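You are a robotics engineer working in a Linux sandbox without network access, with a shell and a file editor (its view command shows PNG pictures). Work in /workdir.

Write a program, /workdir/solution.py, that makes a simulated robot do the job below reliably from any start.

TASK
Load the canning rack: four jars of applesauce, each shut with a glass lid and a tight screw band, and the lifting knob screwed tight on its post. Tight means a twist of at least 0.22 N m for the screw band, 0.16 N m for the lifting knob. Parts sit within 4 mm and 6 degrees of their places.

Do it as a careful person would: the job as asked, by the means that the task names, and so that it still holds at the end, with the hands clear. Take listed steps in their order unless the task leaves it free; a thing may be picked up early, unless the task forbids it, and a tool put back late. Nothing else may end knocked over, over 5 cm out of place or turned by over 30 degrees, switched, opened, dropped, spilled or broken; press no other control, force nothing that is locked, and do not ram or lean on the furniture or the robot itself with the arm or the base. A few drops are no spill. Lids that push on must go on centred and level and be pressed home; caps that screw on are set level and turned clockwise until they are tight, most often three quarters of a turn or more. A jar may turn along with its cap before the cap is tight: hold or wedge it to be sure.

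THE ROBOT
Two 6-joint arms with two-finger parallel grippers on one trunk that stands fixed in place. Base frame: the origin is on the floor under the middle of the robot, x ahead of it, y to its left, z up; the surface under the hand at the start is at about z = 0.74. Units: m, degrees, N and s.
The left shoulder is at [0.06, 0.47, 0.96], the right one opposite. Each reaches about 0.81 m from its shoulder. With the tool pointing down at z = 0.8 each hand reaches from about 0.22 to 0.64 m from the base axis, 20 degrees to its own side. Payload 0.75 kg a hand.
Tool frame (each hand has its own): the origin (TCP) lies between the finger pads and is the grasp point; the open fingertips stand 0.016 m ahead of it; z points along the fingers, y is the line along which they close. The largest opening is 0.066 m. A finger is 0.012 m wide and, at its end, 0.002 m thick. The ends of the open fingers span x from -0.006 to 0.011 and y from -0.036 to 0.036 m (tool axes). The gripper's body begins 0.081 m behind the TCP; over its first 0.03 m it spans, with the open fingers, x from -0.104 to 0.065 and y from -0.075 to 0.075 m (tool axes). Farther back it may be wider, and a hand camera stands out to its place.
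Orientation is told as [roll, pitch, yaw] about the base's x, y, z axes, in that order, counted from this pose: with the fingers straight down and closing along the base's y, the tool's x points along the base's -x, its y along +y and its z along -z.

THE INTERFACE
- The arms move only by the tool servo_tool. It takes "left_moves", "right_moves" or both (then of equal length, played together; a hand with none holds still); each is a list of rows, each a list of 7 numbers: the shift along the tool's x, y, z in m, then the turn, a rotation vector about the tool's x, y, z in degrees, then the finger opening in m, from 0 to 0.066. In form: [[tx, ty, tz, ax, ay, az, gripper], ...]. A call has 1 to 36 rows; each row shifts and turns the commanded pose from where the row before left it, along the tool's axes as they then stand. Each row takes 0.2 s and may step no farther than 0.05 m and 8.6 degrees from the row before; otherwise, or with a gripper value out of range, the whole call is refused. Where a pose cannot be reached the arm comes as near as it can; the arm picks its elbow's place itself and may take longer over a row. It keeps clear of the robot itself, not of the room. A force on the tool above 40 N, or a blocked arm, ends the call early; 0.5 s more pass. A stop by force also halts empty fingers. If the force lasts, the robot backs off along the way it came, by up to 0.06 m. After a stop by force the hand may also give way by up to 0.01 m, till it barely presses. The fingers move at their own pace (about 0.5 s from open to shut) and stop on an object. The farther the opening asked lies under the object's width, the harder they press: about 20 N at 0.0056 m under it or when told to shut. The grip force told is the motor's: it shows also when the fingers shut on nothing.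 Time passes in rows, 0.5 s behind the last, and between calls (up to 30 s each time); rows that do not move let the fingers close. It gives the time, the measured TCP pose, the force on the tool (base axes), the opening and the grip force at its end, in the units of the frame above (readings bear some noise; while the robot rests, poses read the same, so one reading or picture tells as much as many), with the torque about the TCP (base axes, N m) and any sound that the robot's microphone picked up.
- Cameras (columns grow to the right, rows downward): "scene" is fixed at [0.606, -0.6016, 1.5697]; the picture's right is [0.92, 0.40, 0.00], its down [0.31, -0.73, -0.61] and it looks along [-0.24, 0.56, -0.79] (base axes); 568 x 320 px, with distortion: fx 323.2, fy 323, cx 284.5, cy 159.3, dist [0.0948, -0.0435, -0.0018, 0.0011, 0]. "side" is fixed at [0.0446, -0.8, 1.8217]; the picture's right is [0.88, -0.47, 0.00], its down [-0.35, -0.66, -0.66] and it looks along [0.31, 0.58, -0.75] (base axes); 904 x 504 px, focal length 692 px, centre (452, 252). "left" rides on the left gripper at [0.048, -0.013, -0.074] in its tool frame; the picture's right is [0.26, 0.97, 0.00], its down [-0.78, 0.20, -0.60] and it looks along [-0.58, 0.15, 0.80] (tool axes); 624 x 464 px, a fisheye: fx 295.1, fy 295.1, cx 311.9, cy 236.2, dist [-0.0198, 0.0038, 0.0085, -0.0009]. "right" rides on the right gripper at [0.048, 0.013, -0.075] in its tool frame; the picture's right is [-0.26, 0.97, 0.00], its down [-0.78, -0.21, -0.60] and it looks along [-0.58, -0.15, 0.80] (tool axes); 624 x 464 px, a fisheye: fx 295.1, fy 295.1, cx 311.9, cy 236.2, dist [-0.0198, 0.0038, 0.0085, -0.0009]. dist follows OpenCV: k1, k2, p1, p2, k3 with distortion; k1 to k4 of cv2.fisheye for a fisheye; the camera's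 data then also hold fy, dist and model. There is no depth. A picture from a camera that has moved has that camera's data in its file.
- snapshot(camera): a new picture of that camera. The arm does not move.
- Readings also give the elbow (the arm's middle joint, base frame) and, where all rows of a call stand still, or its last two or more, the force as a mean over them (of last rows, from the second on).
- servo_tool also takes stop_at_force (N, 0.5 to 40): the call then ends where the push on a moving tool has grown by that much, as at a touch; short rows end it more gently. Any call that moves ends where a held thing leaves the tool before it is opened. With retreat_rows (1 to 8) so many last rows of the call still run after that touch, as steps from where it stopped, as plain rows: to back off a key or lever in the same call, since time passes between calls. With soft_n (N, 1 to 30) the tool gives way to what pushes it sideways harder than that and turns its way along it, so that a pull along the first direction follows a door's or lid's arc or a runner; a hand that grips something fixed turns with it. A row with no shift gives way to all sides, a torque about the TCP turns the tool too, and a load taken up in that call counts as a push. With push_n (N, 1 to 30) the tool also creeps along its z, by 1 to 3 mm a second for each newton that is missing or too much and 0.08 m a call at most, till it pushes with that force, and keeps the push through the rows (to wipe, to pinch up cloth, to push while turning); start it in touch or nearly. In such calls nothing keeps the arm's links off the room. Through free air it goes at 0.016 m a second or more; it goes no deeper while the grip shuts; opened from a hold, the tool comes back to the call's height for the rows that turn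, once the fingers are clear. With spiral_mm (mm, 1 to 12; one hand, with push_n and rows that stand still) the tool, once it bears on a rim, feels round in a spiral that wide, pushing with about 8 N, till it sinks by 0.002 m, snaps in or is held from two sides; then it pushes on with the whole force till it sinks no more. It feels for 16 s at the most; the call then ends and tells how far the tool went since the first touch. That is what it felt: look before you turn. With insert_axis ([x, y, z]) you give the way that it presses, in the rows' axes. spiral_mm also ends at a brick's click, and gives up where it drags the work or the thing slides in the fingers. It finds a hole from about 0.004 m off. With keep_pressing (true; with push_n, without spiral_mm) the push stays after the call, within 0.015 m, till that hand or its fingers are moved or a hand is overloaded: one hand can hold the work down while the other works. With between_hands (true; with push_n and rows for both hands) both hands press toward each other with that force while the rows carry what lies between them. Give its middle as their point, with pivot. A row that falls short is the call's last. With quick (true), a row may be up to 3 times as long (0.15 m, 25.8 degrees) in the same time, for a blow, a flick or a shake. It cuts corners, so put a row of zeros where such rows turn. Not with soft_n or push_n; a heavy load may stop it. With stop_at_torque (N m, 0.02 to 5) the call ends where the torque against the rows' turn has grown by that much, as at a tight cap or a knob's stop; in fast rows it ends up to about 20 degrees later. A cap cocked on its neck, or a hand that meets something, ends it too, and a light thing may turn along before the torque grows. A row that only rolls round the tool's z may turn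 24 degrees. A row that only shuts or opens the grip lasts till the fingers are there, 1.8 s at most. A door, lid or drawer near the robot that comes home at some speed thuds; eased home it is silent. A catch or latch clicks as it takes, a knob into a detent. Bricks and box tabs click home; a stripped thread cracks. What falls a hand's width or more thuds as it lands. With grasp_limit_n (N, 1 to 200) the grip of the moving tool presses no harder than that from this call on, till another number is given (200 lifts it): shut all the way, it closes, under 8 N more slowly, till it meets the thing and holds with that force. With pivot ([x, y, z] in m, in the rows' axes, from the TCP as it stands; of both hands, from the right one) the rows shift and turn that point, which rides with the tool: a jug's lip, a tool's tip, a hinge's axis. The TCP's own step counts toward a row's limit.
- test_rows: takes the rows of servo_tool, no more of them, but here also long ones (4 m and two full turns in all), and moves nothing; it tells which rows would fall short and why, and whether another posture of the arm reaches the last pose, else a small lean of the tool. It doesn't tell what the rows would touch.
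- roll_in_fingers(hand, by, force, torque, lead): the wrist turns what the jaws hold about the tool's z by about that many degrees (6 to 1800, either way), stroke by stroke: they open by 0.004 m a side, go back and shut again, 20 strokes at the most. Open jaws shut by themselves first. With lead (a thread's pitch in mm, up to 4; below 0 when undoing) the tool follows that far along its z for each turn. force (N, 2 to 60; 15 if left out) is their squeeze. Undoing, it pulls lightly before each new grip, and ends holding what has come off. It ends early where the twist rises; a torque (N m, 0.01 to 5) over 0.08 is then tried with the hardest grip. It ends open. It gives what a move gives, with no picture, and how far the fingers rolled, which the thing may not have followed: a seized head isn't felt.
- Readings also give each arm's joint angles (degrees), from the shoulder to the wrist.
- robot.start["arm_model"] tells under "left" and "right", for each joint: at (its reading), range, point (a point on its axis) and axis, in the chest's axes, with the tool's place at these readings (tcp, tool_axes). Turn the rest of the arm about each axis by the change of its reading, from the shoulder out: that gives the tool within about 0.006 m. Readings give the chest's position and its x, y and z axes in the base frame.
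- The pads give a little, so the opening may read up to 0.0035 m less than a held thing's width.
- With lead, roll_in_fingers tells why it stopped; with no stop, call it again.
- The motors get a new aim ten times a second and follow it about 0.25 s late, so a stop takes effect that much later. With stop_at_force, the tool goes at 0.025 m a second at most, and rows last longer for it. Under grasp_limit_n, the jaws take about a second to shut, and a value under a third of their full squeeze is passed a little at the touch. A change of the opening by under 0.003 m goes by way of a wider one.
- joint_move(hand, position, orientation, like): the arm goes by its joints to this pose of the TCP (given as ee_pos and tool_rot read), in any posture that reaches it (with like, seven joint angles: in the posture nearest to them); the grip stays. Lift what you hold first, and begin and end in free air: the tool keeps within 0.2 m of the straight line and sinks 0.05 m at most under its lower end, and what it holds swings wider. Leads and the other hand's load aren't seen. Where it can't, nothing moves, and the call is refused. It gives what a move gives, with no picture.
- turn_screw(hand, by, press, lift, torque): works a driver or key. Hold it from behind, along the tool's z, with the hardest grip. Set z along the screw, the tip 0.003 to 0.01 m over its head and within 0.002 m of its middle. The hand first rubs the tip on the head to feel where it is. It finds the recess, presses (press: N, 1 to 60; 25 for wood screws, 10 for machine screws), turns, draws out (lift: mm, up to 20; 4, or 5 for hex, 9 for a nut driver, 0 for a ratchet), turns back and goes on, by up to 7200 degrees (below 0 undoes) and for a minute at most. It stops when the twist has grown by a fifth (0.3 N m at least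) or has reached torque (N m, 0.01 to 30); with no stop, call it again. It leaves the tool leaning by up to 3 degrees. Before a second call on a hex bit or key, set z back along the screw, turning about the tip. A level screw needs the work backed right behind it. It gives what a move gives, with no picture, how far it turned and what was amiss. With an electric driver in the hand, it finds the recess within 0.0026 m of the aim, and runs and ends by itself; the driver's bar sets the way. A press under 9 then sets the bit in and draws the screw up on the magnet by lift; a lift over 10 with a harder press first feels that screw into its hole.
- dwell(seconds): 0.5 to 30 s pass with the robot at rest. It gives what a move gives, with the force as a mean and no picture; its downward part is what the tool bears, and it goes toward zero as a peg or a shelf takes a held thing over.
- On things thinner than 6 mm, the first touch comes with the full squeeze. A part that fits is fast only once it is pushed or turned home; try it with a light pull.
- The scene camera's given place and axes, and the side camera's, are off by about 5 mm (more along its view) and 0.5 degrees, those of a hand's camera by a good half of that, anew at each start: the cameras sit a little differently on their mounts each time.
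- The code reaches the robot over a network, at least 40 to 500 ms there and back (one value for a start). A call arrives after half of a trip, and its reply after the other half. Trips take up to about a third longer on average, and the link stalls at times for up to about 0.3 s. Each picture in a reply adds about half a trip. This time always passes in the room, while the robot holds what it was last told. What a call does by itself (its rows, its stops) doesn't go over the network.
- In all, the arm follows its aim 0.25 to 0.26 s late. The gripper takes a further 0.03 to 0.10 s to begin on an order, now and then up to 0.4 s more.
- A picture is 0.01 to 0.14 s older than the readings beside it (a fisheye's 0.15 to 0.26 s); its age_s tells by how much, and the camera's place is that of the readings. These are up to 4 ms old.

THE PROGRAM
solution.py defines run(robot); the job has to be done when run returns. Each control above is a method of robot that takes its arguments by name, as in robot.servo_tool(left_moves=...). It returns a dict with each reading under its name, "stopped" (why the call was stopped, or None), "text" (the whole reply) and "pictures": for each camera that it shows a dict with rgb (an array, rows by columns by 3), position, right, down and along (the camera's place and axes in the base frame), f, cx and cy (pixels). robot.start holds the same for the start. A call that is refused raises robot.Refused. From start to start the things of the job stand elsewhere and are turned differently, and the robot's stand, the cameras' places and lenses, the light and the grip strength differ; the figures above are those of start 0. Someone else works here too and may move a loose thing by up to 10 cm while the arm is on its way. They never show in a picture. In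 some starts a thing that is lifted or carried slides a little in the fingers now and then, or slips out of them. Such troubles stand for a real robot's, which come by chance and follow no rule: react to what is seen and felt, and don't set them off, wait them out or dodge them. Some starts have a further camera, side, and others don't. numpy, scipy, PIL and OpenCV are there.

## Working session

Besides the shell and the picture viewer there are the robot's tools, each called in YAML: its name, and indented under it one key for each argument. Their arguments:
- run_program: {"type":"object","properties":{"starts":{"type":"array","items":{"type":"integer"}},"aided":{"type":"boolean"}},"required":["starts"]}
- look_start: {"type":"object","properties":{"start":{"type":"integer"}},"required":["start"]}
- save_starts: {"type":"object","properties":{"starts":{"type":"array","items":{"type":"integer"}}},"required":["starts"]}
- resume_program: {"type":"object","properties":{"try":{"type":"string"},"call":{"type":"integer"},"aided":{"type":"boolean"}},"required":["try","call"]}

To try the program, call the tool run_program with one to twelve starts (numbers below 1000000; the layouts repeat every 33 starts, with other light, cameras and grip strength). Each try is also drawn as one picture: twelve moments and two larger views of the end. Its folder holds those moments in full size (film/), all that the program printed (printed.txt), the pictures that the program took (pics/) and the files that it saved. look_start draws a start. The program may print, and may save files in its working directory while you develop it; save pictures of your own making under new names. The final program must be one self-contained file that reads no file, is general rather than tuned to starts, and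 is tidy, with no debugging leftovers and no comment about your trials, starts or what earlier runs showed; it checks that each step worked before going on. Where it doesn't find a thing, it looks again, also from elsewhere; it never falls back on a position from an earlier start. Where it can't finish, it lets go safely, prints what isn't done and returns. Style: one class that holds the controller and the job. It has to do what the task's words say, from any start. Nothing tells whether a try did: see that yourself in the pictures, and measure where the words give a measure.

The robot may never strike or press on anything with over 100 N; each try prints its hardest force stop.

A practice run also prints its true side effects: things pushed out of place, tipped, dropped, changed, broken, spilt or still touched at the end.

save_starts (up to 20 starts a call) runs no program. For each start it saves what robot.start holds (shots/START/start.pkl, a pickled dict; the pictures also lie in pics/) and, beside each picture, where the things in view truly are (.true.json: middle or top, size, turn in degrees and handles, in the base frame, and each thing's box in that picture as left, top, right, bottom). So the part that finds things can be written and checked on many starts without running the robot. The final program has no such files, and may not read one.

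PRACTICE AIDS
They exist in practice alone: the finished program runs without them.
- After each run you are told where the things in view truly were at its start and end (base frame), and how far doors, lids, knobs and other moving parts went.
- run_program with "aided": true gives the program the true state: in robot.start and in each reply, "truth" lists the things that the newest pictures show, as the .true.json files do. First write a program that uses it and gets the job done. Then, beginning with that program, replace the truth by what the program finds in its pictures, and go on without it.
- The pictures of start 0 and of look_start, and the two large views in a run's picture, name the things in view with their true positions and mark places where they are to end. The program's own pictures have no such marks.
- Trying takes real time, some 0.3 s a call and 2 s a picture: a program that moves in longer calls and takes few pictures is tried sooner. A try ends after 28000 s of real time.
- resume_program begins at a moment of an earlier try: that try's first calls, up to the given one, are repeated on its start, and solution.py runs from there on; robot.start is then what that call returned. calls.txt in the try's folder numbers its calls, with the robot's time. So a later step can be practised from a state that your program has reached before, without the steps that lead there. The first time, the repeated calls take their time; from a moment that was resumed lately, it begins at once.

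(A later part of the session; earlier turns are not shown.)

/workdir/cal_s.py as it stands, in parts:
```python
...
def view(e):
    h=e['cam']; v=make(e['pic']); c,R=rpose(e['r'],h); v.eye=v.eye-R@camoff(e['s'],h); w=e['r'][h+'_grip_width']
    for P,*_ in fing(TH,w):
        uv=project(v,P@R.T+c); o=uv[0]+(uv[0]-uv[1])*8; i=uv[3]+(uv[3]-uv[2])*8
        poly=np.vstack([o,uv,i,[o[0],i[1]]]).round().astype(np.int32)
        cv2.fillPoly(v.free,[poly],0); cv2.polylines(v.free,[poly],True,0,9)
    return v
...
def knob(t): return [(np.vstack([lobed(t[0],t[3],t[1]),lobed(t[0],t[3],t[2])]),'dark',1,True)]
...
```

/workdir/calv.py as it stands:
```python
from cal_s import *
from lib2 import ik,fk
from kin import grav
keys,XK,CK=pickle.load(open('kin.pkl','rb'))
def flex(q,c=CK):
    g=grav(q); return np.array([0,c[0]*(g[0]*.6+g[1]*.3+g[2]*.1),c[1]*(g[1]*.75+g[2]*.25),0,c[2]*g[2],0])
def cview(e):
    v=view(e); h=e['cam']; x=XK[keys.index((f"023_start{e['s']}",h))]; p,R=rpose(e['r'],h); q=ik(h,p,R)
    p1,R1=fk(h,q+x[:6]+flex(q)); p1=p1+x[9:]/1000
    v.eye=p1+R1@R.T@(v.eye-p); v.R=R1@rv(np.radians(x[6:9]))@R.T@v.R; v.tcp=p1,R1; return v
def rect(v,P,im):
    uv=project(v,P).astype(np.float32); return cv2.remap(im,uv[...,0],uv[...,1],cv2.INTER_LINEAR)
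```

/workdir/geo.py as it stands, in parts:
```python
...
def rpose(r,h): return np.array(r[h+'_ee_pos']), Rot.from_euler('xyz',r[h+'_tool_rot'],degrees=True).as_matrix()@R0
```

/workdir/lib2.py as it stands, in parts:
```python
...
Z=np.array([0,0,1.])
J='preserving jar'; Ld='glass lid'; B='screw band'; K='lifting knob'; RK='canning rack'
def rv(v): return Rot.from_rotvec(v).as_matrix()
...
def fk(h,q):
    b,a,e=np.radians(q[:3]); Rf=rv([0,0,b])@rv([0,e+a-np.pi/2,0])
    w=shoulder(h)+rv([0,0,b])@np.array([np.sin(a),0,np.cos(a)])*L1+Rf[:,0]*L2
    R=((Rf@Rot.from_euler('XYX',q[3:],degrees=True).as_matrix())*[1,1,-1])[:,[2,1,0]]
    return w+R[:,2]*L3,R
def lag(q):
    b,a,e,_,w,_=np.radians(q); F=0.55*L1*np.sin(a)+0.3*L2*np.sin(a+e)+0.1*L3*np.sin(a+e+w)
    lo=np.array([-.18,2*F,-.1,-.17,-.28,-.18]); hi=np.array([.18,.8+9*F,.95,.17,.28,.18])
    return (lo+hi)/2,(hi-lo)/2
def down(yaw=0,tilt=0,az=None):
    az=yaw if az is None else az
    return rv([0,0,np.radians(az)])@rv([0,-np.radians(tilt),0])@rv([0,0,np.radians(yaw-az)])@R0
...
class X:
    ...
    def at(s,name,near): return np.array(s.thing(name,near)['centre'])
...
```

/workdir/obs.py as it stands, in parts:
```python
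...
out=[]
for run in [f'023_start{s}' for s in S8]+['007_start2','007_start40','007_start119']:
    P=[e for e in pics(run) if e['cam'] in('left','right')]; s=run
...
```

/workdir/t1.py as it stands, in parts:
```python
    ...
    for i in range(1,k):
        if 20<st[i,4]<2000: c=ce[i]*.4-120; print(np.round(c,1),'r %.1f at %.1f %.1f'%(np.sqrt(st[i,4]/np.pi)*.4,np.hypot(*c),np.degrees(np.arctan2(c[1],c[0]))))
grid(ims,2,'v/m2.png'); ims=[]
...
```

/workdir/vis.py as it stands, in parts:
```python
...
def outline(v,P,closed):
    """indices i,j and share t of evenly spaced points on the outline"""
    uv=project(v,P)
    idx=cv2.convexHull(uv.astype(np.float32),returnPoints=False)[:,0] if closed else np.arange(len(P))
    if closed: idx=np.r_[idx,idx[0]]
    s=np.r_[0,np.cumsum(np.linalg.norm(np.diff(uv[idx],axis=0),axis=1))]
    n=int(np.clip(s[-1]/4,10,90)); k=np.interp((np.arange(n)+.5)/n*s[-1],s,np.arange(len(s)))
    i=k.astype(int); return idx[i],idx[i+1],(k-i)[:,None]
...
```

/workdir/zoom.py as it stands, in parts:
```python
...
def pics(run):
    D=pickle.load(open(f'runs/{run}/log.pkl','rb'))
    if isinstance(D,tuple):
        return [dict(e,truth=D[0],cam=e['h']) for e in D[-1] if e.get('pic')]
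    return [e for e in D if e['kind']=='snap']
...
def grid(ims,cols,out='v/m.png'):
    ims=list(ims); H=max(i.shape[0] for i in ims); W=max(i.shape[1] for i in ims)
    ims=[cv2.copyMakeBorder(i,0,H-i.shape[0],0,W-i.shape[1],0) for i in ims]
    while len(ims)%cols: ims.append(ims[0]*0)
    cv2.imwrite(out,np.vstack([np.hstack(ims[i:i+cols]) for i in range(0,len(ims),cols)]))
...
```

```bash
mkdir -p /workdir/src; cd /workdir; cat > src/a_geom.py <<'E'
"""Shut four jars with lid and band, load them into the canning rack and screw on its knob.

The hand cameras find everything. The first round of pictures also calibrates both arms, so that
every pose below is a true pose and not a motor reading. The job then runs as a loop that picks its
next step from what was last seen; a step that fails is left safely and planned again.
"""
from types import SimpleNamespace as Record

import cv2
import numpy as np
from scipy.ndimage import map_coordinates
from scipy.optimize import least_squares
from scipy.spatial.transform import Rotation

X, Y, Z = np.eye(3)
TABLE = 0.74
SIDE = {"left": 1, "right": -1}

# The arms. Joint angles are in degrees: waist, shoulder, elbow, forearm roll, wrist pitch and roll.
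DOWN = np.diag([-1.0, 1.0, -1.0])
UPPER_ARM, FOREARM, HAND = 0.3059, 0.300, 0.1997
OPEN = 0.066
# An arm's error: six joint offsets, the shift of its base (mm) and two tilts of its camera.
ERROR_MEAN = np.array([0, -0.88, 0.49, 0, 0, 0, -1.3, 0, -1.5, 0, 0])
ERROR_MODES = np.diag([0.2, 0.3, 0.3, 2.5, 1.4, 2.5, 2.0, 1.6, 1.8, 0.2, 0.2])
ERROR_MODES[[0, 7, 6], [3, 3, 4]] = -0.82, -1.3, 3.8


def turn(vector):
    """Rotation matrices of rotation vectors given in degrees."""
    vector = np.asarray(vector, float)
    matrices = Rotation.from_rotvec(vector.reshape(-1, 3), degrees=True).as_matrix()
    return matrices.reshape(vector.shape + (3,))


def about(axis, angle):
    return turn(np.multiply.outer(angle, axis))


def turn_of(matrix):
    return Rotation.from_matrix(matrix).as_rotvec(degrees=True)


def length(vector):
    return np.linalg.norm(vector, axis=-1)


def unit(vector):
    return vector / (length(vector)[..., None] + 1e-12)


def wrap(angle):
    return (angle + 180) % 360 - 180


def lean_of(axis):
    return np.degrees(np.arctan2(length(axis[:2]), axis[2]))


def leaning(axis):
    """The smallest rotation that takes the vertical to this axis."""
    return turn(unit(np.cross(Z, axis)) * lean_of(axis))


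def shoulder(hand):
    return np.array([0.06, 0.47 * SIDE[hand], 0.9602])


def bearing(hand, point):
    offset = point - shoulder(hand)
    return np.degrees(np.arctan2(offset[..., 1], offset[..., 0]))


def pointing(yaw, tilt=0.0):
    """Tool axes with the fingers closing level, tilted forward from straight down."""
    return about(Z, yaw) @ about(Y, -tilt) @ DOWN


def forward(hand, q):
    """Tool position and axes at these joint angles."""
    waist = about(Z, q[..., 0])
    upper = waist @ about(Y, q[..., 1] - 90)
    fore = upper @ about(Y, q[..., 2])
    wrist = fore @ about(X, q[..., 3]) @ about(Y, q[..., 4]) @ about(X, q[..., 5])
    position = shoulder(hand) + UPPER_ARM * upper[..., 0] + FOREARM * fore[..., 0] + HAND * wrist[..., 0]
    return position, wrist[..., ::-1] * [-1, 1, 1]


def inverse(hand, position, axes, bend=1):
    """Joint angles for a tool pose, with the wrist bent down (bend 1) or up (bend -1)."""
    arm = position - HAND * axes[..., 2] - shoulder(hand)
    span = length(arm)
    elbow = np.arccos(np.clip((span**2 - UPPER_ARM**2 - FOREARM**2) / (2 * UPPER_ARM * FOREARM), -1, 1))
    rise = np.arcsin(arm[..., 2] / span) + np.arctan2(FOREARM * np.sin(elbow), UPPER_ARM + FOREARM * np.cos(elbow))
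    waist = np.arctan2(arm[..., 1], arm[..., 0])
    fore = about(Z, np.degrees(waist)) @ about(Y, np.degrees(elbow - rise))
    m = fore.swapaxes(-1, -2) @ (axes[..., ::-1] * [1, 1, -1])
    wrist = (np.arctan2(bend * m[..., 1, 0], -bend * m[..., 2, 0]),
             bend * np.arccos(np.clip(m[..., 0, 0], -1, 1)),
             np.arctan2(bend * m[..., 0, 1], bend * m[..., 0, 2]))
    return np.degrees(np.stack([waist, np.pi / 2 - rise, elbow, *wrist], -1))


def reachable(q):
    """Whether a posture keeps well off the joints' limits and the wrist's singularity."""
    return (q[..., 1] < 79.5) & (q[..., 2] > 22) & (q[..., 2] < 140) & (abs(q[..., 3]) < 75) & (q[..., 4] > 14)


def levers(q):
    """How far the upper arm, the forearm and the hand stand out against gravity."""
    return np.sin(np.radians(np.cumsum(q[..., [1, 2, 4]], -1)))


def joint_error(q, error):
    """True joint angles less the read ones: fixed offsets and the links' sag."""
    sag = np.array([[0, 0.40, 0, 0, 0, 0], [0, 0.20, -0.26, 0, 0, 0], [0, 0.07, -0.09, 0, 0.2, 0]])
    return error[:6] + levers(q) @ sag


def true_pose(hand, q, error):
    position, axes = forward(hand, q + joint_error(q, error))
    return position + error[6:9] / 1000, axes


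def friction_band(q):
    """Middle and half width of the band within which the joints trail their command."""
    load = levers(q) @ [0.55 * UPPER_ARM, 0.3 * FOREARM, 0.1 * HAND]
    low = np.array([-0.18, 2 * load, -0.1, -0.17, -0.28, -0.18])
    high = np.array([0.18, 0.8 + 9 * load, 0.95, 0.17, 0.28, 0.18])
    return (high + low) / 2, (high - low) / 2


def hand_points(opening):
    """Points on the fingers and on the gripper's body, in the tool frame."""
    points = []
    for back in np.arange(0, 0.09, 0.0125):
        outer = opening / 2 + min(0.002 + 0.48 * back, 0.042)
        points += [(x, side * y, 0.016 - back) for x in (-0.006 - 0.25 * back, 0.011 + 0.17 * back)
                   for y in (opening / 2, outer) for side in (1, -1)]
    for z in (-0.081, -0.111):
        points += [(x, y, z) for x in (-0.035, 0, 0.035) for y in np.linspace(-0.075, 0.075, 7)]
        points += [(x, y, z) for x in (-0.104, -0.082, -0.06, 0.05, 0.065) for y in (-0.027, 0, 0.027)]
    return np.array(points + [(0.053, y, -0.07) for y in (-0.018, 0.018)])

E
cat > src/b_vision.py <<'E'

def ring(radius, z, at=(0, 0), lobes=0.0, count=64):
    angle = np.arange(count) * 2 * np.pi / count
    radius = radius + lobes * np.cos(8 * angle)
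    return np.stack([at[0] + radius * np.cos(angle), at[1] + radius * np.sin(angle), np.full(count, z)], -1)


def hull(shade, sign, *rings):
    """The outline round some rings, inside which a shade of the picture is higher (1) or lower (-1)."""
    return Record(points=np.vstack(rings), shade=shade, sign=sign, closed=True)


def finger_outlines(opening):
    corners = np.array([[13.86, 10.8, -10], [9.58, -1.01, 13.16], [0.18, -1.28, 12.57], [-12.8, 2.21, -25]]) / 1000
    return [Record(points=(corners + Y * opening / 2) * [1, side, 1], shade="dark", sign=-side, closed=False)
            for side in (1, -1)]


# The parts, with heights counted from each one's foot. A jar is "lidded" once it bears a lid and "banded"
# once it bears a band too. mark: the height of the round feature by which it is found; template: rings
# (shade, from, to, weight) that show that feature from above; shape: its outlines; hold: where the pads
# take it; depth: how far below that the fingertips may go; width, force: the grip.
LID_TEMPLATE = [("red", 0.0195, 0.0235, 1), ("red", 0, 0.016, -1), ("orange", 0, 0.022, -1)]
BAND_TEMPLATE = [("orange", 0.021, 0.026, 1), ("orange", 0, 0.012, -0.6), ("orange", 0.032, 0.037, -0.4)]
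PARTS = {
    "jar": Record(radius=0.028, height=0.068, mark=0.058, hold=0.040, depth=0.012, width=0.055, force=200,
                  template=[("sauce", 0, 0.012, 0.7), ("sauce", 0.012, 0.018, 0.3), ("sauce", 0.022, 0.03, -1)],
                  shape=[hull("sauce", 1, ring(0.01976, 0.058))]),
    "lidded": Record(radius=0.028, height=0.0755, mark=0.0692, hold=0.040, depth=0.012, width=0.055, force=200,
                     template=LID_TEMPLATE, shape=[hull("red", -1, ring(0.01887, 0.0692))]),
    "banded": Record(radius=0.0285, height=0.0795, mark=0.0795, hold=0.070, depth=0.011, width=0.055, force=200,
                     template=BAND_TEMPLATE, shape=[hull("orange", -1, ring(0.0198, 0.079))]),
    "lid": Record(radius=0.024, height=0.013, mark=0.0067, hold=0.010, depth=0.007, width=0.047, force=20,
                  template=LID_TEMPLATE, shape=[hull("red", -1, ring(0.01887, 0.0067))]),
    "band": Record(radius=0.0285, height=0.021, mark=0.021, hold=0.012, depth=0.008, width=0.055, force=200,
                   template=BAND_TEMPLATE,
                   shape=[hull("orange", 1, ring(0.02774, -0.0005), ring(0.02774, 0.0176), ring(0.0267, 0.021))]),
    "knob": Record(radius=0.018, height=0.0346, mark=0.03, hold=0.028, depth=0.012, width=0.0345, force=200,
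                   template=[("dark", 0, 0.014, 1), ("dark", 0.022, 0.028, -1)],
                   shape=[hull("dark", 1, *(ring(0.01646, z, lobes=0.00128) for z in (0.023, 0.0346)))]),
}
JARS = ("jar", "lidded", "banded")

RACK_RADIUS, PLATE, WELL_RIM, POST_TOP = 0.104, 0.005, 0.023, 0.117
WELLS = about(Z, np.arange(4) * 90) @ [0.0467, 0.0467, 0]
HOLES = np.vstack([WELLS, *(about(Z, np.arange(4) * 90) @ [r, 0, 0] for r in (0.040, 0.075))])
RACK_SHAPE = [hull("grey", 1, ring(0.1035, 0, count=128), ring(0.1035, PLATE, count=128)),
              *(hull("grey", -1, ring(0.005, PLATE / 2, at, count=16)) for at in HOLES)]

# The map of the table top.
CELL = 0.0025
CELLS = np.stack(np.meshgrid(np.arange(0.15, 0.9, CELL), np.arange(-0.6, 0.6, CELL), [TABLE], indexing="ij"), -1)[:, :, 0]


def colours(rgb):
    """Red and blue against green, and green itself, all as logarithms."""
    log = np.log(cv2.GaussianBlur(np.asarray(rgb, np.float32), (0, 0), 0.8) + 6)
    return log[..., 0] - log[..., 1], log[..., 2] - log[..., 1], log[..., 1]


def table_colour(rgbs):
    """The commonest greenish colour in these pictures."""
    red, blue, light = (np.ravel(layer) for layer in zip(*map(colours, rgbs)))
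    green = (light > np.log(55)) & (light < np.log(245)) & (red + blue < -0.1) & (red < 0.15)
    counts, reds, blues = np.histogram2d(red[green], blue[green], bins=80, range=((-0.55, 0.25), (-0.55, 0.25)))
    i, j = np.unravel_index(cv2.GaussianBlur(counts, (0, 0), 2).argmax(), counts.shape)
    green &= np.hypot(red - reds[i] - 0.005, blue - blues[j] - 0.005) < 0.05
    return [np.median(layer[green]) for layer in (red, blue, light)]


def shades(rgb, table):
    """Maps of how each pixel differs from the table top."""
    red, blue, light = (layer - level for layer, level in zip(colours(rgb), table))
    bare = (np.hypot(red, blue) < 0.075) & (light > -1.0)
    if bare.sum() > 5000:
        light = light - np.median(light[bare])
    return dict(orange=np.clip((red - blue - 0.15) / 0.55, 0, 1), red=np.clip(red / 0.25, -1, 1),
                sauce=np.clip((-blue - 0.15) / 0.5, 0, 1), grey=np.clip((red + blue) / 0.25, 0, 1),
                dark=np.clip((-light - 0.35) / 0.75, 0, 1), bare=bare.astype(np.float32),
                pale=(bare | ((light > -0.15) & (abs(red - blue) < 0.3))).astype(np.float32))


def project(view, points):
    """Pixels of points in a fisheye picture."""
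    ray = (points - view.eye) @ view.axes
    aside = length(ray[..., :2]) + 1e-12
    angle = np.arctan2(aside, ray[..., 2])
    scale = angle * np.polyval([*view.dist[::-1], 1], angle**2) / aside
    return ray[..., :2] * scale[..., None] * view.focal + view.centre


def sample(image, pixels):
    return map_coordinates(image, [pixels[..., 1], pixels[..., 0]], order=1)


def from_above(view, height, *images):
    """Images of a view, redrawn on the table's map as if all they show lay at this height."""
    coarse = project(view, CELLS[1::3, 1::3] + Z * height).astype(np.float32)
    pixels = cv2.resize(coarse, (0, 0), fx=3, fy=3)
    return [cv2.remap(image, pixels, None, cv2.INTER_LINEAR) for image in images]


def ring_mean(image, inner, outer):
    size = int(outer / CELL)
    radius = np.hypot(*np.mgrid[-size:size + 1, -size:size + 1]) * CELL
    kernel = ((radius >= inner) & (radius <= outer)).astype(np.float32)
    return cv2.filter2D(image, -1, kernel / kernel.sum(), borderType=cv2.BORDER_CONSTANT)


def on_map(image, points):
    return sample(image.astype(np.float32), (points - CELLS[0, 0])[..., 1::-1] / CELL)


def find_edges(view, outline, at, axes, reach):
    """Points along an outline, with the normal, the offset and the strength of the nearest edge."""
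    points = outline.points @ axes.T + at
    pixels = project(view, points)
    if outline.closed:
        order = cv2.convexHull(pixels.astype(np.float32), returnPoints=False)[:, 0]
        order = np.append(order, order[0])
        points, pixels = points[order], pixels[order]
    run = np.append(0, np.cumsum(length(np.diff(pixels, axis=0))))
    count = int(np.clip(run[-1] / 4, 10, 90))
    where = np.interp((np.arange(count) + 0.5) / count * run[-1], run, np.arange(len(run)))
    chord = np.diff(points, axis=0)[where.astype(int)]
    points = points[where.astype(int)] + chord * (where % 1)[:, None]
    pixels = project(view, points)
    normal = unit(project(view, points + 1e-4 * unit(chord)) - pixels)[:, ::-1] * [1, -1]

    steps = np.arange(-reach - 1, reach + 1.1, 0.5)
    lines = pixels[:, None] + steps[:, None] * normal[:, None]
    profile = outline.sign * sample(view.shades[outline.shade], lines)
    drop = (profile[:, :-4] - profile[:, 4:]) * (sample(view.clear, lines[:, 2:-2]) > 0.99)
    steps = steps[2:-2]
    best = np.argmax(drop * np.exp(-0.5 * (steps / reach) ** 2), 1)
    top = drop[np.arange(count), best]
    peak = np.clip(drop - top[:, None] / 2, 0, None) * (abs(steps - steps[best, None]) <= 2.5) + 1e-9
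    seen = sample(view.clear, pixels) > 0.99
    slope = np.stack([((project(view, points + 1e-5 * axis) - pixels) * normal).sum(1) for axis in (X, Y, Z)], 1)
    return points, slope * 1e5, peak @ steps / peak.sum(1), np.clip((top - 0.06) / 0.14, 0, 1) * seen, seen


def trace(views, shape, at, axes, shift, tilt, spin=1e-3, pivot=0.0, reaches=(8, 5, 3, 3)):
    """Fit a shape's pose to the edges in some views, from a guess that is off by about so much (m, degrees).

    It turns about the point at the height pivot. The score is the share of the outline in view that fits.
    """
    spread = np.append(np.broadcast_to(shift, 3), np.radians([tilt, tilt, spin]))
    change, middle, posed, foot = np.zeros(6), at + pivot * axes[:, 2], axes, at
    for reach in reaches:
        edges = [find_edges(view, outline, foot, posed, reach) for view in views for outline in shape]
        points, slope, offset, strength, seen = map(np.concatenate, zip(*edges))
        slope = np.hstack([slope, np.cross(points - middle - change[:3], slope)])
        step = np.zeros(6)
        for tolerance in (1, 0.5, 0.3, 0.25):
            weight = strength / (1 + ((offset - slope @ step) / (tolerance * reach)) ** 2) ** 2 * 4 / reach**2
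            step = np.linalg.solve(slope.T @ (slope * weight[:, None]) + np.diag(spread**-2),
                                   slope.T @ (weight * offset) - change / spread**2)
        change = change + step
        posed = turn(np.degrees(change[3:])) @ axes
        foot = middle + change[:3] - pivot * posed[:, 2]
    fitting = strength * (abs(offset - slope @ step) < 1.4)
    return Record(at=foot, axes=posed, score=fitting.sum() / max(seen.sum(), 1), seen=seen.mean())


def trace_part(view, kind, at, axes, shift, tilt):
    part = PARTS[kind]
    spins, spin = ((0, 15, 30), 12) if kind == "knob" else ((0,), 1e-3)
    fits = [trace([view], part.shape, at, axes @ about(Z, angle), shift, tilt, spin, part.mark) for angle in spins]
    return max(fits, key=lambda fit: fit.score)


def detect(view, slack):
    """The parts that stand on the table, on the lid board or in the rack; slack allows for a poor calibration."""
    found = []
    near = length(CELLS - view.eye) < 0.5
    for kind, part in PARTS.items():
        names = {name for name, *_ in part.template}
        clear, *layers = from_above(view, part.mark + 0.003, view.clear, *(view.shades[name] for name in names))
        layers = dict(zip(names, layers))
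        match = sum(weight * ring_mean(layers[name], inner, outer) for name, inner, outer, weight in part.template)
        match *= near & (ring_mean(clear, 0, 0.022) > 0.7)
        peaks = (match == cv2.dilate(match, np.ones((15, 15)))) & (match > (0.15 if "lid" in kind else 0.33))
        for cell, strength in zip(CELLS[peaks], match[peaks]):
            fit = trace_part(view, kind, cell + Z * 0.003, np.eye(3), 0.02, 15 if kind == "lid" else 1.5 + 100 * slack)
            room = 0.003 + 0.02 * length(fit.at - view.eye) + slack
            level = -room < fit.at[2] - TABLE < room + {"lid": 0.009, "band": 0.008, "banded": 0.009}.get(kind, 0)
            if fit.score > 0.68 and fit.seen > 0.7 and level and length((fit.at - cell)[:2]) < 0.012 + slack:
                found.append(Record(kind=kind, **vars(fit), range=length(fit.at - view.eye), match=strength))
    return found


def find_rack(views):
    """The rack's pose: the round patch that hides the table, turned so that its holes fit."""
    layers = np.array([from_above(view, PLATE / 2, view.clear, view.shades["bare"] * view.clear) for view in views])
    looks, bare = layers.sum(0)
    bare = (bare + 0.0005) / (looks + 0.001)
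    match = ring_mean(bare, 0.108, 0.122) - 1.5 * ring_mean(bare, 0.05, 0.1)
    middle = CELLS.reshape(-1, 3)[match.argmax()]
    shifts = np.stack(np.meshgrid(*[np.arange(-4, 5) * CELL] * 2, [0]), -1).reshape(-1, 3)
    yaws = np.arange(-45, 45, 2)
    holes = HOLES @ about(Z, yaws).swapaxes(1, 2) + middle + shifts[:, None, None]
    match = on_map(ring_mean(bare, 0, 0.004) - ring_mean(bare, 0.007, 0.011), holes).sum(2)
    shift, yaw = np.unravel_index(match.argmax(), match.shape)
    return trace(views, RACK_SHAPE, middle + shifts[shift], about(Z, yaws[yaw]), (0.005, 0.005, 0.001), 0.1, 4,
                 reaches=(6, 4, 3, 3))


def calibrate(sightings):
    """Both arms' errors from sightings (hand, joint angles, eye and feature in the tool frame, part's number)."""
    hands, qs, eyes, features, numbers, places, firm = map(np.array, zip(*sightings))
    first = np.unique(numbers, return_index=True)[1]
    numbers = np.searchsorted(numbers[first], numbers)
    size = len(ERROR_MEAN)

    def split(values):
        errors = {hand: ERROR_MEAN + ERROR_MODES @ values[i * size:(i + 1) * size] for i, hand in enumerate(SIDE)}
        return errors, values[2 * size:].reshape(-1, 3)

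    def residuals(values):
        errors, shifts = split(values)
        result = [values[:2 * size], shifts[:, 2] / np.where(firm[first], 0.4, 5)]
        for hand, error in errors.items():
            own = hands == hand
            position, axes = true_pose(hand, qs[own], error)
            expected = (places[first] + shifts / 1000)[numbers[own]] - position
            miss = np.einsum("ni,nij->nj", expected, axes @ turn([*error[9:], 0])) - features[own]
            ray = features[own] - eyes[own]
            along = unit(ray) * (miss * unit(ray)).sum(1)[:, None]
            miss = (miss - 0.85 * along) / (0.0002 + 0.002 * length(ray))[:, None]
            result.append(miss / (1 + (length(miss)[:, None] / outlier) ** 2) ** 0.35)
        return np.concatenate([np.ravel(part) for part in result])

    values = np.zeros(2 * size + 3 * len(first))
    for outlier in (20, 2):
        values = least_squares(residuals, values, max_nfev=15).x
    return split(values)[0]

E
cat > t2.py <<'E'
import pickle,sys,time
exec(open('src/a_geom.py').read()+open('src/b_vision.py').read())
import lib2,calv
from zoom import pics,grid
from geo import rpose
np.set_printoptions(precision=2,suppress=True,linewidth=200)
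q=np.array([20,40,50,10,60,30.]); p,R=lib2.fk('left',q); p2,R2=forward('left',q); print(abs(p-p2).max(),abs(R-R2).max(),inverse('left',p,R),friction_band(q)[0]-lib2.lag(q)[0])
NM={'jar':'preserving jar','lid':'glass lid','band':'screw band','knob':'lifting knob'}
def mk(e,col,err=None):
    h=e['cam']; p,R=rpose(e['r'],h); pic=e['pic']; cv=calv.view(e)
    v=Record(hand=h,q=inverse(h,p,R),lens=R.T@(cv.eye-p),mount=R.T@cv.R,focal=cv.f,centre=cv.c,dist=cv.dist,clear=cv.free,shades=shades(pic['rgb'],col),rgb=pic['rgb']); return v
def aim(v,err):
    p,R=true_pose(v.hand,v.q,err); R=R@turn([*err[9:],0]); v.eye=p+R@v.lens; v.axes=R@v.mount; v.tool=p,R
for s in calv.S8:
    E=list(calv.load(('survey',),[s])); T=pickle.load(open(f'runs/023_start{s}/T.pkl','rb'))
    col={h:table_colour([e['pic']['rgb'] for e in E if e['cam']==h]) for h in SIDE}
    V=[mk(e,col[e['cam']]) for e in E]; S=[]; L=[]; t0=time.time()
    for v in V:
        aim(v,ERROR_MEAN)
        for d in detect(v,.02):
            f=d.at+d.axes[:,2]*PARTS[d.kind].mark; k=[i for i,(kk,c) in enumerate(L) if kk==d.kind and length(c[:2]-f[:2])<.035]
            if not k: L.append((d.kind,np.r_[f[:2],TABLE+PARTS[d.kind].mark+.004*(d.kind=='lid')])); k=[len(L)-1]
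            S.append((v.hand,v.q,v.lens,v.tool[1].T@(f-v.tool[0]),k[0],L[k[0]][1],d.kind!='lid'))
    t1=time.time(); err=calibrate(S); t2=time.time(); line=''
    for h in SIDE:
        x=calv.XK[calv.keys.index((f'023_start{s}',h))]; e0=np.r_[x[:6],x[9:],0,0]; W=[]
        for P,t in(([.38,0,.8],0),([.55,.1*SIDE[h],.8],25),([.35,.3*SIDE[h],.76],0)):
            P=np.array(P); q=inverse(h,P,pointing(bearing(h,P),t)); a,A=true_pose(h,q,e0); b,B=true_pose(h,q,err[h]); W.append(np.r_[length(a-b)*1000,length(turn_of(A.T@B)[:2])])
        line+=' %s %s'%(h[0],np.max(W,0))
    D=[]; bad=[]; got=set()
    for v,e in zip(V,E):
        aim(v,err[v.hand])
        for d in detect(v,0):
            c=[t for t in e['truth'] if t['name']==NM.get(d.kind)]; ctr=d.at+d.axes[:,2]*PARTS[d.kind].height/2
            t=min(c,key=lambda t:length(t['centre']-ctr)) if c else None
            if t is None or length(t['centre']-ctr)>.015: bad.append((d.kind,d.at.round(3),round(d.score,2),round(float(d.match),2)))
            else: D.append(length(t['centre']-ctr)*1000); got.add(tuple(t['centre']))
    r=find_rack(V); t=calv.near(E[0],'canning rack')
    print(s,len(S),len(L),'t %.1f %.1f'%(t1-t0,t2-t1),line,'found',len(got),'err',np.percentile(D,[50,90,100]),'rack',(r.at-t['centre'])[:2]*1000,'%.1f %.2f'%((turn_of(r.axes)[2]-t['yaw']+45)%90-45,r.score),bad)
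E
python t2.py
```

```text
1.1102230246251565e-16 2.220446049250313e-16 [20. 40. 50. 10. 60. 30.] [0. 0. 0. 0. 0. 0.]
204 52 25 t 1.8 0.6  l [3.23 0.35] r [3.01 0.32] found 13 err [ 3.7  10.86 11.72] rack [-3.15 -0.02] 0.1 0.80 [('jar', array([0.59, 0.22, 0.74]), np.float64(0.72), 0.7), ('jar', array([0.74, 0.07, 0.75]), np.float64(0.71), 0.38), ('lid', array([ 0.38, -0.29,  0.74]), np.float64(1.0), 0.63), ('lid', array([ 0.47, -0.29,  0.74]), np.float64(1.0), 0.62), ('lid', array([ 0.56, -0.3 ,  0.74]), np.float64(0.94), 0.35), ('knob', array([ 0.46, -0.29,  0.73]), np.float64(0.92), 0.34), ('lid', array([ 0.55, -0.3 ,  0.74]), np.float64(1.0), 0.7), ('lid', array([ 0.64, -0.31,  0.74]), np.float64(1.0), 0.58), ('knob', array([ 0.54, -0.3 ,  0.74]), np.float64(0.98), 0.39), ('lid', array([ 0.56, -0.31,  0.74]), np.float64(0.76), 0.31), ('lid', array([ 0.38, -0.3 ,  0.74]), np.float64(1.0), 0.29), ('knob', array([ 0.37, -0.28,  0.74]), np.float64(0.73), 0.55)]
307 61 33 t 1.9 1.1  l [3.43 0.19] r [1.39 0.18] found 12 err [ 2.68  6.75 13.46] rack [-0.83 -1.22] -0.1 0.83 [('jar', array([0.76, 0.1 , 0.75]), np.float64(0.69), 0.36), ('lid', array([ 0.46, -0.2 ,  0.74]), np.float64(0.8), 0.22), ('knob', array([ 0.45, -0.18,  0.74]), np.float64(0.77), 0.64), ('knob', array([ 0.54, -0.19,  0.74]), np.float64(0.7), 0.64), ('jar', array([ 0.44, -0.28,  0.75]), np.float64(0.79), 0.54), ('lidded', array([ 0.57, -0.1 ,  0.74]), np.float64(0.7), 0.48), ('lid', array([ 0.37, -0.18,  0.73]), np.float64(1.0), 0.67), ('lid', array([ 0.46, -0.19,  0.73]), np.float64(1.0), 0.61), ('lid', array([ 0.56, -0.2 ,  0.74]), np.float64(1.0), 0.43), ('knob', array([ 0.36, -0.19,  0.74]), np.float64(0.7), 0.54), ('knob', array([ 0.45, -0.19,  0.73]), np.float64(0.91), 0.5), ('lid', array([ 0.55, -0.2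 ,  0.73]), np.float64(1.0), 0.65), ('lid', array([ 0.65, -0.24,  0.73]), np.float64(1.0), 0.55), ('knob', array([ 0.54, -0.21,  0.74]), np.float64(0.96), 0.54), ('knob', array([ 0.63, -0.24,  0.73]), np.float64(0.71), 0.46), ('lid', array([ 0.55, -0.21,  0.74]), np.float64(1.0), 0.57), ('lid', array([ 0.64, -0.24,  0.74]), np.float64(0.94), 0.2), ('lid', array([ 0.37, -0.19,  0.74]), np.float64(1.0), 0.64), ('lid', array([ 0.46, -0.2 ,  0.74]), np.float64(1.0), 0.48)]
410 57 28 t 1.9 0.8  l [2.36 0.35] r [2.51 0.31] found 12 err [ 2.76  9.32 12.15] rack [-0.45  0.03] -0.3 0.85 [('jar', array([0.51, 0.26, 0.74]), np.float64(0.69), 0.56), ('jar', array([0.59, 0.23, 0.74]), np.float64(0.71), 0.61), ('jar', array([0.75, 0.15, 0.74]), np.float64(0.73), 0.34), ('jar', array([0.77, 0.2 , 0.75]), np.float64(0.88), 0.34), ('knob', array([0.59, 0.01, 0.74]), np.float64(0.71), 0.36), ('knob', array([ 0.45, -0.21,  0.73]), np.float64(0.78), 0.61), ('knob', array([ 0.57, -0.01,  0.74]), np.float64(0.68), 0.45), ('lid', array([ 0.35, -0.3 ,  0.74]), np.float64(1.0), 0.69), ('lid', array([ 0.46, -0.22,  0.74]), np.float64(1.0), 0.64), ('lid', array([ 0.55, -0.24,  0.74]), np.float64(1.0), 0.48), ('knob', array([ 0.45, -0.22,  0.74]), np.float64(1.0), 0.46), ('knob', array([ 0.54, -0.24,  0.73]), np.float64(0.71), 0.48), ('lid', array([ 0.54, -0.24,  0.74]), np.float64(1.0), 0.67), ('lid', array([ 0.71, -0.25,  0.74]), np.float64(1.0), 0.4), ('knob', array([ 0.54, -0.24,  0.74]), np.float64(0.83), 0.49), ('lid', array([ 0.46, -0.22,  0.74]), np.float64(1.0), 0.65), ('lid', array([ 0.55, -0.25,  0.74]), np.float64(1.0), 0.57), ('lid', array([ 0.35, -0.31,  0.74]), np.float64(1.0), 0.38), ('lid', array([ 0.46, -0.22,  0.74]), np.float64(1.0), 0.46)]
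513 51 26 t 1.7 0.7  l [2.49 0.72] r [2.48 0.5 ] found 13 err [ 4.34  7.59 14.42] rack [-1.76 -1.03] -0.1 0.82 [('jar', array([0.71, 0.02, 0.74]), np.float64(0.68), 0.34), ('knob', array([ 0.29, -0.29,  0.74]), np.float64(0.73), 0.62), ('lid', array([ 0.29, -0.31,  0.73]), np.float64(0.96), 0.62), ('lid', array([ 0.4 , -0.33,  0.74]), np.float64(1.0), 0.69), ('lid', array([ 0.57, -0.3 ,  0.74]), np.float64(1.0), 0.31), ('knob', array([ 0.39, -0.32,  0.74]), np.float64(0.78), 0.38), ('lid', array([ 0.56, -0.3 ,  0.74]), np.float64(1.0), 0.68), ('lid', array([ 0.68, -0.31,  0.74]), np.float64(1.0), 0.44), ('knob', array([ 0.56, -0.3 ,  0.74]), np.float64(0.96), 0.41), ('jar', array([ 0.69, -0.02,  0.74]), np.float64(0.75), 0.35), ('lid', array([ 0.56, -0.31,  0.74]), np.float64(0.82), 0.29), ('lid', array([ 0.4 , -0.33,  0.74]), np.float64(0.8), 0.16), ('knob', array([ 0.39, -0.31,  0.74]), np.float64(0.71), 0.74)]
616 53 29 t 1.6 0.9  l [1.27 0.55] r [2.93 0.52] found 13 err [ 4.53  9.6  14.55] rack [ 0.69 -2.14] 0.1 0.79 [('knob', array([ 0.53, -0.  ,  0.74]), np.float64(0.7), 0.39), ('knob', array([ 0.54, -0.09,  0.74]), np.float64(0.7), 0.45), ('jar', array([0.73, 0.05, 0.75]), np.float64(0.78), 0.35), ('lid', array([ 0.32, -0.35,  0.73]), np.float64(1.0), 0.67), ('lid', array([ 0.42, -0.36,  0.74]), np.float64(1.0), 0.67), ('lid', array([ 0.57, -0.36,  0.74]), np.float64(1.0), 0.23), ('knob', array([ 0.41, -0.35,  0.74]), np.float64(0.84), 0.39), ('lid', array([ 0.57, -0.36,  0.74]), np.float64(1.0), 0.63), ('lid', array([ 0.73, -0.33,  0.74]), np.float64(0.87), 0.18), ('knob', array([ 0.56, -0.35,  0.73]), np.float64(0.93), 0.47), ('jar', array([0.44, 0.1 , 0.74]), np.float64(0.73), 0.54), ('lid', array([ 0.32, -0.35,  0.74]), np.float64(0.88), 0.19)]
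719 53 26 t 1.7 0.8  l [1.62 0.42] r [2.31 0.2 ] found 13 err [4.04 7.19 9.17] rack [ 1.74 -1.21] -0.4 0.85 [('jar', array([0.73, 0.05, 0.75]), np.float64(0.78), 0.38), ('knob', array([ 0.44, -0.26,  0.74]), np.float64(0.74), 0.62), ('lid', array([ 0.34, -0.28,  0.74]), np.float64(1.0), 0.65), ('lid', array([ 0.36, -0.37,  0.74]), np.float64(1.0), 0.65), ('lid', array([ 0.44, -0.27,  0.74]), np.float64(1.0), 0.65), ('lid', array([ 0.62, -0.29,  0.74]), np.float64(1.0), 0.32), ('knob', array([ 0.43, -0.27,  0.74]), np.float64(0.99), 0.36), ('lid', array([ 0.61, -0.29,  0.74]), np.float64(1.0), 0.63), ('knob', array([ 0.6 , -0.28,  0.74]), np.float64(0.92), 0.37), ('lid', array([ 0.61, -0.29,  0.74]), np.float64(0.81), 0.24), ('lidded', array([ 0.43, -0.36,  0.74]), np.float64(0.69), 0.32), ('lid', array([ 0.34, -0.28,  0.74]), np.float64(1.0), 0.48), ('lid', array([ 0.36, -0.37,  0.74]), np.float64(0.87), 0.17), ('lid', array([ 0.45, -0.28,  0.74]), np.float64(1.0), 0.39), ('knob', array([ 0.36, -0.35,  0.74]), np.float64(0.68), 0.59)]
822 59 30 t 1.5 1.0  l [2.51 0.59] r [1.68 0.17] found 13 err [ 3.6   9.03 12.12] rack [-1.3  -1.87] -0.3 0.80 [('jar', array([0.55, 0.15, 0.74]), np.float64(0.74), 0.63), ('jar', array([0.7 , 0.04, 0.74]), np.float64(0.74), 0.41), ('lid', array([ 0.32, -0.34,  0.74]), np.float64(1.0), 0.45), ('lid', array([ 0.41, -0.33,  0.74]), np.float64(1.0), 0.44), ('lid', array([ 0.5 , -0.32,  0.74]), np.float64(1.0), 0.31), ('knob', array([ 0.32, -0.34,  0.75]), np.float64(0.69), 0.58), ('knob', array([ 0.4 , -0.33,  0.74]), np.float64(1.0), 0.44), ('knob', array([ 0.49, -0.32,  0.73]), np.float64(0.77), 0.48), ('lid', array([ 0.49, -0.32,  0.74]), np.float64(1.0), 0.51), ('lid', array([ 0.73, -0.24,  0.74]), np.float64(1.0), 0.22)]
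925 53 23 t 1.7 0.5  l [2.56 0.34] r [1.56 0.16] found 13 err [ 4.37 11.71 13.3 ] rack [-0.14 -0.71] 0.2 0.80 [('lid', array([ 0.39, -0.09,  0.74]), np.float64(0.73), 0.21), ('knob', array([ 0.57, -0.05,  0.73]), np.float64(0.7), 0.33), ('lidded', array([ 0.54, -0.15,  0.75]), np.float64(0.72), 0.58), ('lidded', array([ 0.52, -0.22,  0.75]), np.float64(0.68), 0.54), ('lid', array([ 0.35, -0.32,  0.74]), np.float64(1.0), 0.7), ('lid', array([ 0.45, -0.36,  0.74]), np.float64(1.0), 0.65), ('lid', array([ 0.57, -0.33,  0.74]), np.float64(0.93), 0.23), ('knob', array([ 0.56, -0.32,  0.74]), np.float64(0.7), 0.92), ('lid', array([ 0.57, -0.33,  0.74]), np.float64(1.0), 0.68), ('lid', array([ 0.68, -0.36,  0.74]), np.float64(1.0), 0.42), ('knob', array([ 0.56, -0.32,  0.74]), np.float64(0.92), 0.39), ('jar', array([ 0.74, -0.06,  0.75]), np.float64(0.71), 0.33), ('lid', array([0.45, 0.28, 0.74]), np.float64(0.75), 0.17), ('lid', array([ 0.57, -0.33,  0.74]), np.float64(0.75), 0.18), ('lid', array([ 0.35, -0.32,  0.74]), np.float64(0.88), 0.31)]
```

```bash
cd /workdir; cat > tv.py <<'E'
import pickle,sys,time
exec(open('src/a_geom.py').read()+open('src/b_vision.py').read())
import calv
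from zoom import pics,grid
from geo import rpose
np.set_printoptions(precision=2,suppress=True,linewidth=200)
NM={'jar':'preserving jar','lid':'glass lid','band':'screw band','knob':'lifting knob'}
def mk(e,col,err=None):
    h=e['cam']; p,R=rpose(e['r'],h); pic=e['pic']; cv=calv.view(e)
    v=Record(hand=h,q=inverse(h,p,R),lens=R.T@(cv.eye-p),mount=R.T@cv.R,focal=cv.f,centre=cv.c,dist=cv.dist,clear=cv.free,shades=shades(pic['rgb'],col),rgb=pic['rgb']); return v
def aim(v,err):
    p,R=true_pose(v.hand,v.q,err); R=R@turn([*err[9:],0]); v.eye=p+R@v.lens; v.axes=R@v.mount; v.tool=p,R
def err0(s,h):
    x=calv.XK[calv.keys.index((f'023_start{s}',h))]; return np.r_[x[:6],x[9:],0,0]
def allviews(s,tags=None):
    E=[dict(e,s=s) for e in pics(f'023_start{s}') if e['cam']!='scene' and e['tag'] not in('shut','half')]
    col={h:table_colour([e['pic']['rgb'] for e in E if e['cam']==h and e['tag']=='survey']) for h in SIDE}
    for e in E:
        if tags is None or e['tag'] in tags:
            v=mk(e,col[e['cam']]); aim(v,err0(s,e['cam'])); yield e,v
def match(e,d):
    c=[t for t in e['truth'] if t['name']==NM.get(d.kind)]; ctr=d.at+d.axes[:,2]*PARTS[d.kind].height/2
    t=min(c,key=lambda t:length(t['centre']-ctr)) if c else None
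    return (t,ctr-t['centre']) if t is not None and length(t['centre']-ctr)<.02 else (None,None)
def crop(v,d,txt=''):
    u,w=project(v,d.at+Z*PARTS[d.kind].mark).astype(int); im=cv2.copyMakeBorder(cv2.cvtColor(np.asarray(v.rgb),4),200,200,200,200,0)
    for o in PARTS[d.kind].shape:
        for p in project(v,o.points[::4]@d.axes.T+d.at): im[int(p[1]+200.5),int(p[0]+200.5)]=(0,0,255)
    im=cv2.resize(im[w+140:w+260,u+140:u+260],None,fx=1.6,fy=1.6); cv2.putText(im,txt,(2,12),0,.42,(0,255,255)); return im
E
cat > t2.py <<'E'
from tv import *
from multiprocessing import Pool
def one(s):
    out=[]
    for e,v in allviews(s):
        for d in detect(v,0):
            t,er=match(e,d); z=PARTS[d.kind].mark; F={}
            for r in (.006,.012,.0212,.0235,.028):
                uv=project(v,ring(r,z)@d.axes.T+d.at); ok=sample(v.clear,uv)>.99
                for n in ('orange','red','sauce','dark','grey'): F[n,r]=np.percentile(sample(v.shades[n],uv[ok]),[15,50,85]) if ok.any() else np.zeros(3)
            out.append(dict(s=s,d=d,t=t,er=er,F=F,view=np.degrees(np.arccos(unit(v.eye-d.at)[2])),ray=unit(d.at-v.eye),im=crop(v,d,'%s %.2f %.2f'%(d.kind,d.score,d.match))))
    return out
if __name__=='__main__': pickle.dump(sum(Pool(2).map(one,calv.S8),[]),open('det.pkl','wb'))
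E
time python t2.py; cat > t3.py <<'E'
from tv import *
D=pickle.load(open('det.pkl','rb'))
for k,fs in dict(jar=[('sauce',.012,0),('sauce',.028,1)],lid=[('orange',.0212,1),('red',.0212,1),('red',.012,2),('dark',.012,2)],lidded=[('orange',.0212,1),('red',.0212,1),('red',.012,2)],band=[('orange',.0235,0),('orange',.006,1)],banded=[('orange',.0235,0),('orange',.012,1),('dark',.012,1)],knob=[('dark',.012,0),('dark',.028,1),('orange',.0235,1)]).items():
    for good in (1,0):
        G=[o for o in D if o['d'].kind==k and (o['t'] is not None)==good]
        if not G: continue
        P=lambda x:np.percentile(x,[0,5,50,95,100])
        print(k,good,len(G),'score',P([o['d'].score for o in G]),'match',P([o['d'].match for o in G]),'view',P([o['view'] for o in G])[2:].round())
        print('     ',*[f"{n}{r}:{P([o['F'][n,r][i] for o in G])}" for n,r,i in fs])
        if good:
            for lo,hi in((0,.2),(.2,.3),(.3,.5)):
                H=[o for o in G if lo<o['d'].range<hi]; al=np.array([o['er']@o['ray'] for o in H])*1000; la=np.array([length(o['er']-o['ray']*(o['er']@o['ray'])) for o in H])*1000
                print('      range',hi,len(H),'along %.1f+-%.1f'%(al.mean(),al.std()),'lat',np.percentile(la,[50,90]),'tilt',np.percentile([abs(lean_of(o['d'].axes[:,2])-o['t']['tilt']) for o in H],[50,90]) if k=='lid' else '')
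E
python t3.py
```

```text
jar 1 117 score [0.68 0.69 0.88 1.   1.  ] match [0.42 0.51 0.66 0.72 0.74] view [25. 37. 50.]
      sauce0.012:[0.47 0.57 0.7  0.75 0.77] sauce0.028:[0.   0.   0.   0.   0.02]
      range 0.2 25 along -1.9+-2.9 lat [1.09 2.5 ] tilt 
      range 0.3 29 along 2.3+-5.0 lat [1.17 2.04] tilt 
      range 0.5 63 along 3.2+-7.2 lat [1.5  2.47] tilt 
jar 0 64 score [0.68 0.68 0.73 0.85 1.  ] match [0.33 0.34 0.54 0.76 0.77] view [62. 69. 76.]
      sauce0.012:[0.   0.2  0.57 1.   1.  ] sauce0.028:[0.   0.   0.   0.   0.05]
lid 1 449 score [0.69 0.83 1.   1.   1.  ] match [0.17 0.46 0.69 0.98 1.26] view [41. 69. 75.]
      orange0.0212:[0.   0.   0.   0.   0.04] red0.0212:[0.04 0.17 0.43 0.77 0.97] red0.012:[-0.43 -0.41 -0.31 -0.05  0.2 ] dark0.012:[0.   0.   0.   0.   0.24]
      range 0.2 105 along -1.5+-2.1 lat [0.71 1.56] tilt [0.98 1.85]
      range 0.3 82 along -1.4+-3.8 lat [1.56 2.71] tilt [1.34 4.99]
      range 0.5 259 along 3.3+-4.6 lat [1.77 3.63] tilt [1.7  4.52]
lid 0 204 score [0.68 0.71 0.93 1.   1.  ] match [0.16 0.18 0.5  0.67 0.69] view [30. 66. 74.]
      orange0.0212:[0. 0. 1. 1. 1.] red0.0212:[-0.23  0.21  0.97  1.    1.  ] red0.012:[-0.93 -0.01  0.03  0.25  0.77] dark0.012:[0.  0.  0.6 1.  1. ]
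lidded 0 25 score [0.68 0.69 0.74 0.9  0.96] match [0.18 0.22 0.51 0.57 0.58] view [43. 69. 71.]
      orange0.0212:[0.  0.  0.  0.  0.2] red0.0212:[-0.25 -0.11  0.37  0.48  0.57] red0.012:[-1.   -0.75  0.17  0.43  0.44]
band 1 181 score [0.84 0.99 1.   1.   1.  ] match [0.55 0.78 0.97 1.   1.  ] view [26. 46. 54.]
      orange0.0235:[0.89 0.99 1.   1.   1.  ] orange0.006:[0.   0.   0.   0.36 1.  ]
      range 0.2 91 along -0.8+-0.8 lat [0.62 1.5 ] tilt 
      range 0.3 18 along -0.5+-0.9 lat [0.78 2.38] tilt 
      range 0.5 70 along 1.2+-2.4 lat [2.03 3.79] tilt 
band 0 6 score [0.7  0.71 0.77 0.86 0.88] match [0.39 0.41 0.61 0.62 0.62] view [67. 69. 69.]
      orange0.0235:[0.01 0.02 0.11 0.2  0.21] orange0.006:[0.51 0.52 0.54 0.6  0.62]
knob 1 67 score [0.69 0.73 0.99 1.   1.  ] match [0.49 0.63 0.83 0.99 1.  ] view [24. 56. 64.]
      dark0.012:[0.46 0.57 0.86 1.   1.  ] dark0.028:[0.   0.   0.   0.   0.29] orange0.0235:[0. 0. 0. 0. 0.]
      range 0.2 18 along -2.6+-2.0 lat [0.96 1.8 ] tilt 
      range 0.3 9 along -4.1+-2.8 lat [2.38 3.49] tilt 
      range 0.5 40 along -5.7+-4.0 lat [2.66 5.69] tilt 
knob 0 89 score [0.68 0.68 0.75 0.99 1.  ] match [0.34 0.37 0.62 0.79 0.93] view [54. 68. 72.]
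      dark0.012:[0.   0.11 0.44 1.   1.  ] dark0.028:[0.   0.   0.   0.29 0.39] orange0.0235:[0. 0. 0. 1. 1.]
real	0m52.068s
user	1m35.352s
sys	0m0.988s
```

```bash
cd /workdir; cat > t4.py <<'E'
from tv import *
D=pickle.load(open('det.pkl','rb')); rs=np.random.RandomState(0); ims=[]
def row(G): G=list(G); return [G[i]['im'] for i in rs.choice(len(G),9,replace=len(G)<9)]
J=[o for o in D if o['d'].kind=='jar' and o['t'] is not None]
ims+=[o['im'] for o in sorted([o for o in J if o['d'].range<.2],key=lambda o:o['d'].score)[:9]]
ims+=[o['im'] for o in sorted(J,key=lambda o:-length(o['er']))[:9]]
for k in('jar','lid','lidded','knob'): ims+=row(o for o in D if o['d'].kind==k and o['t'] is None and o['view']<60 and o['F']['orange',.0212][1]<.6+(k=='jar'))
grid(ims,9)
E
python t4.py
```

```text
(no output)
```

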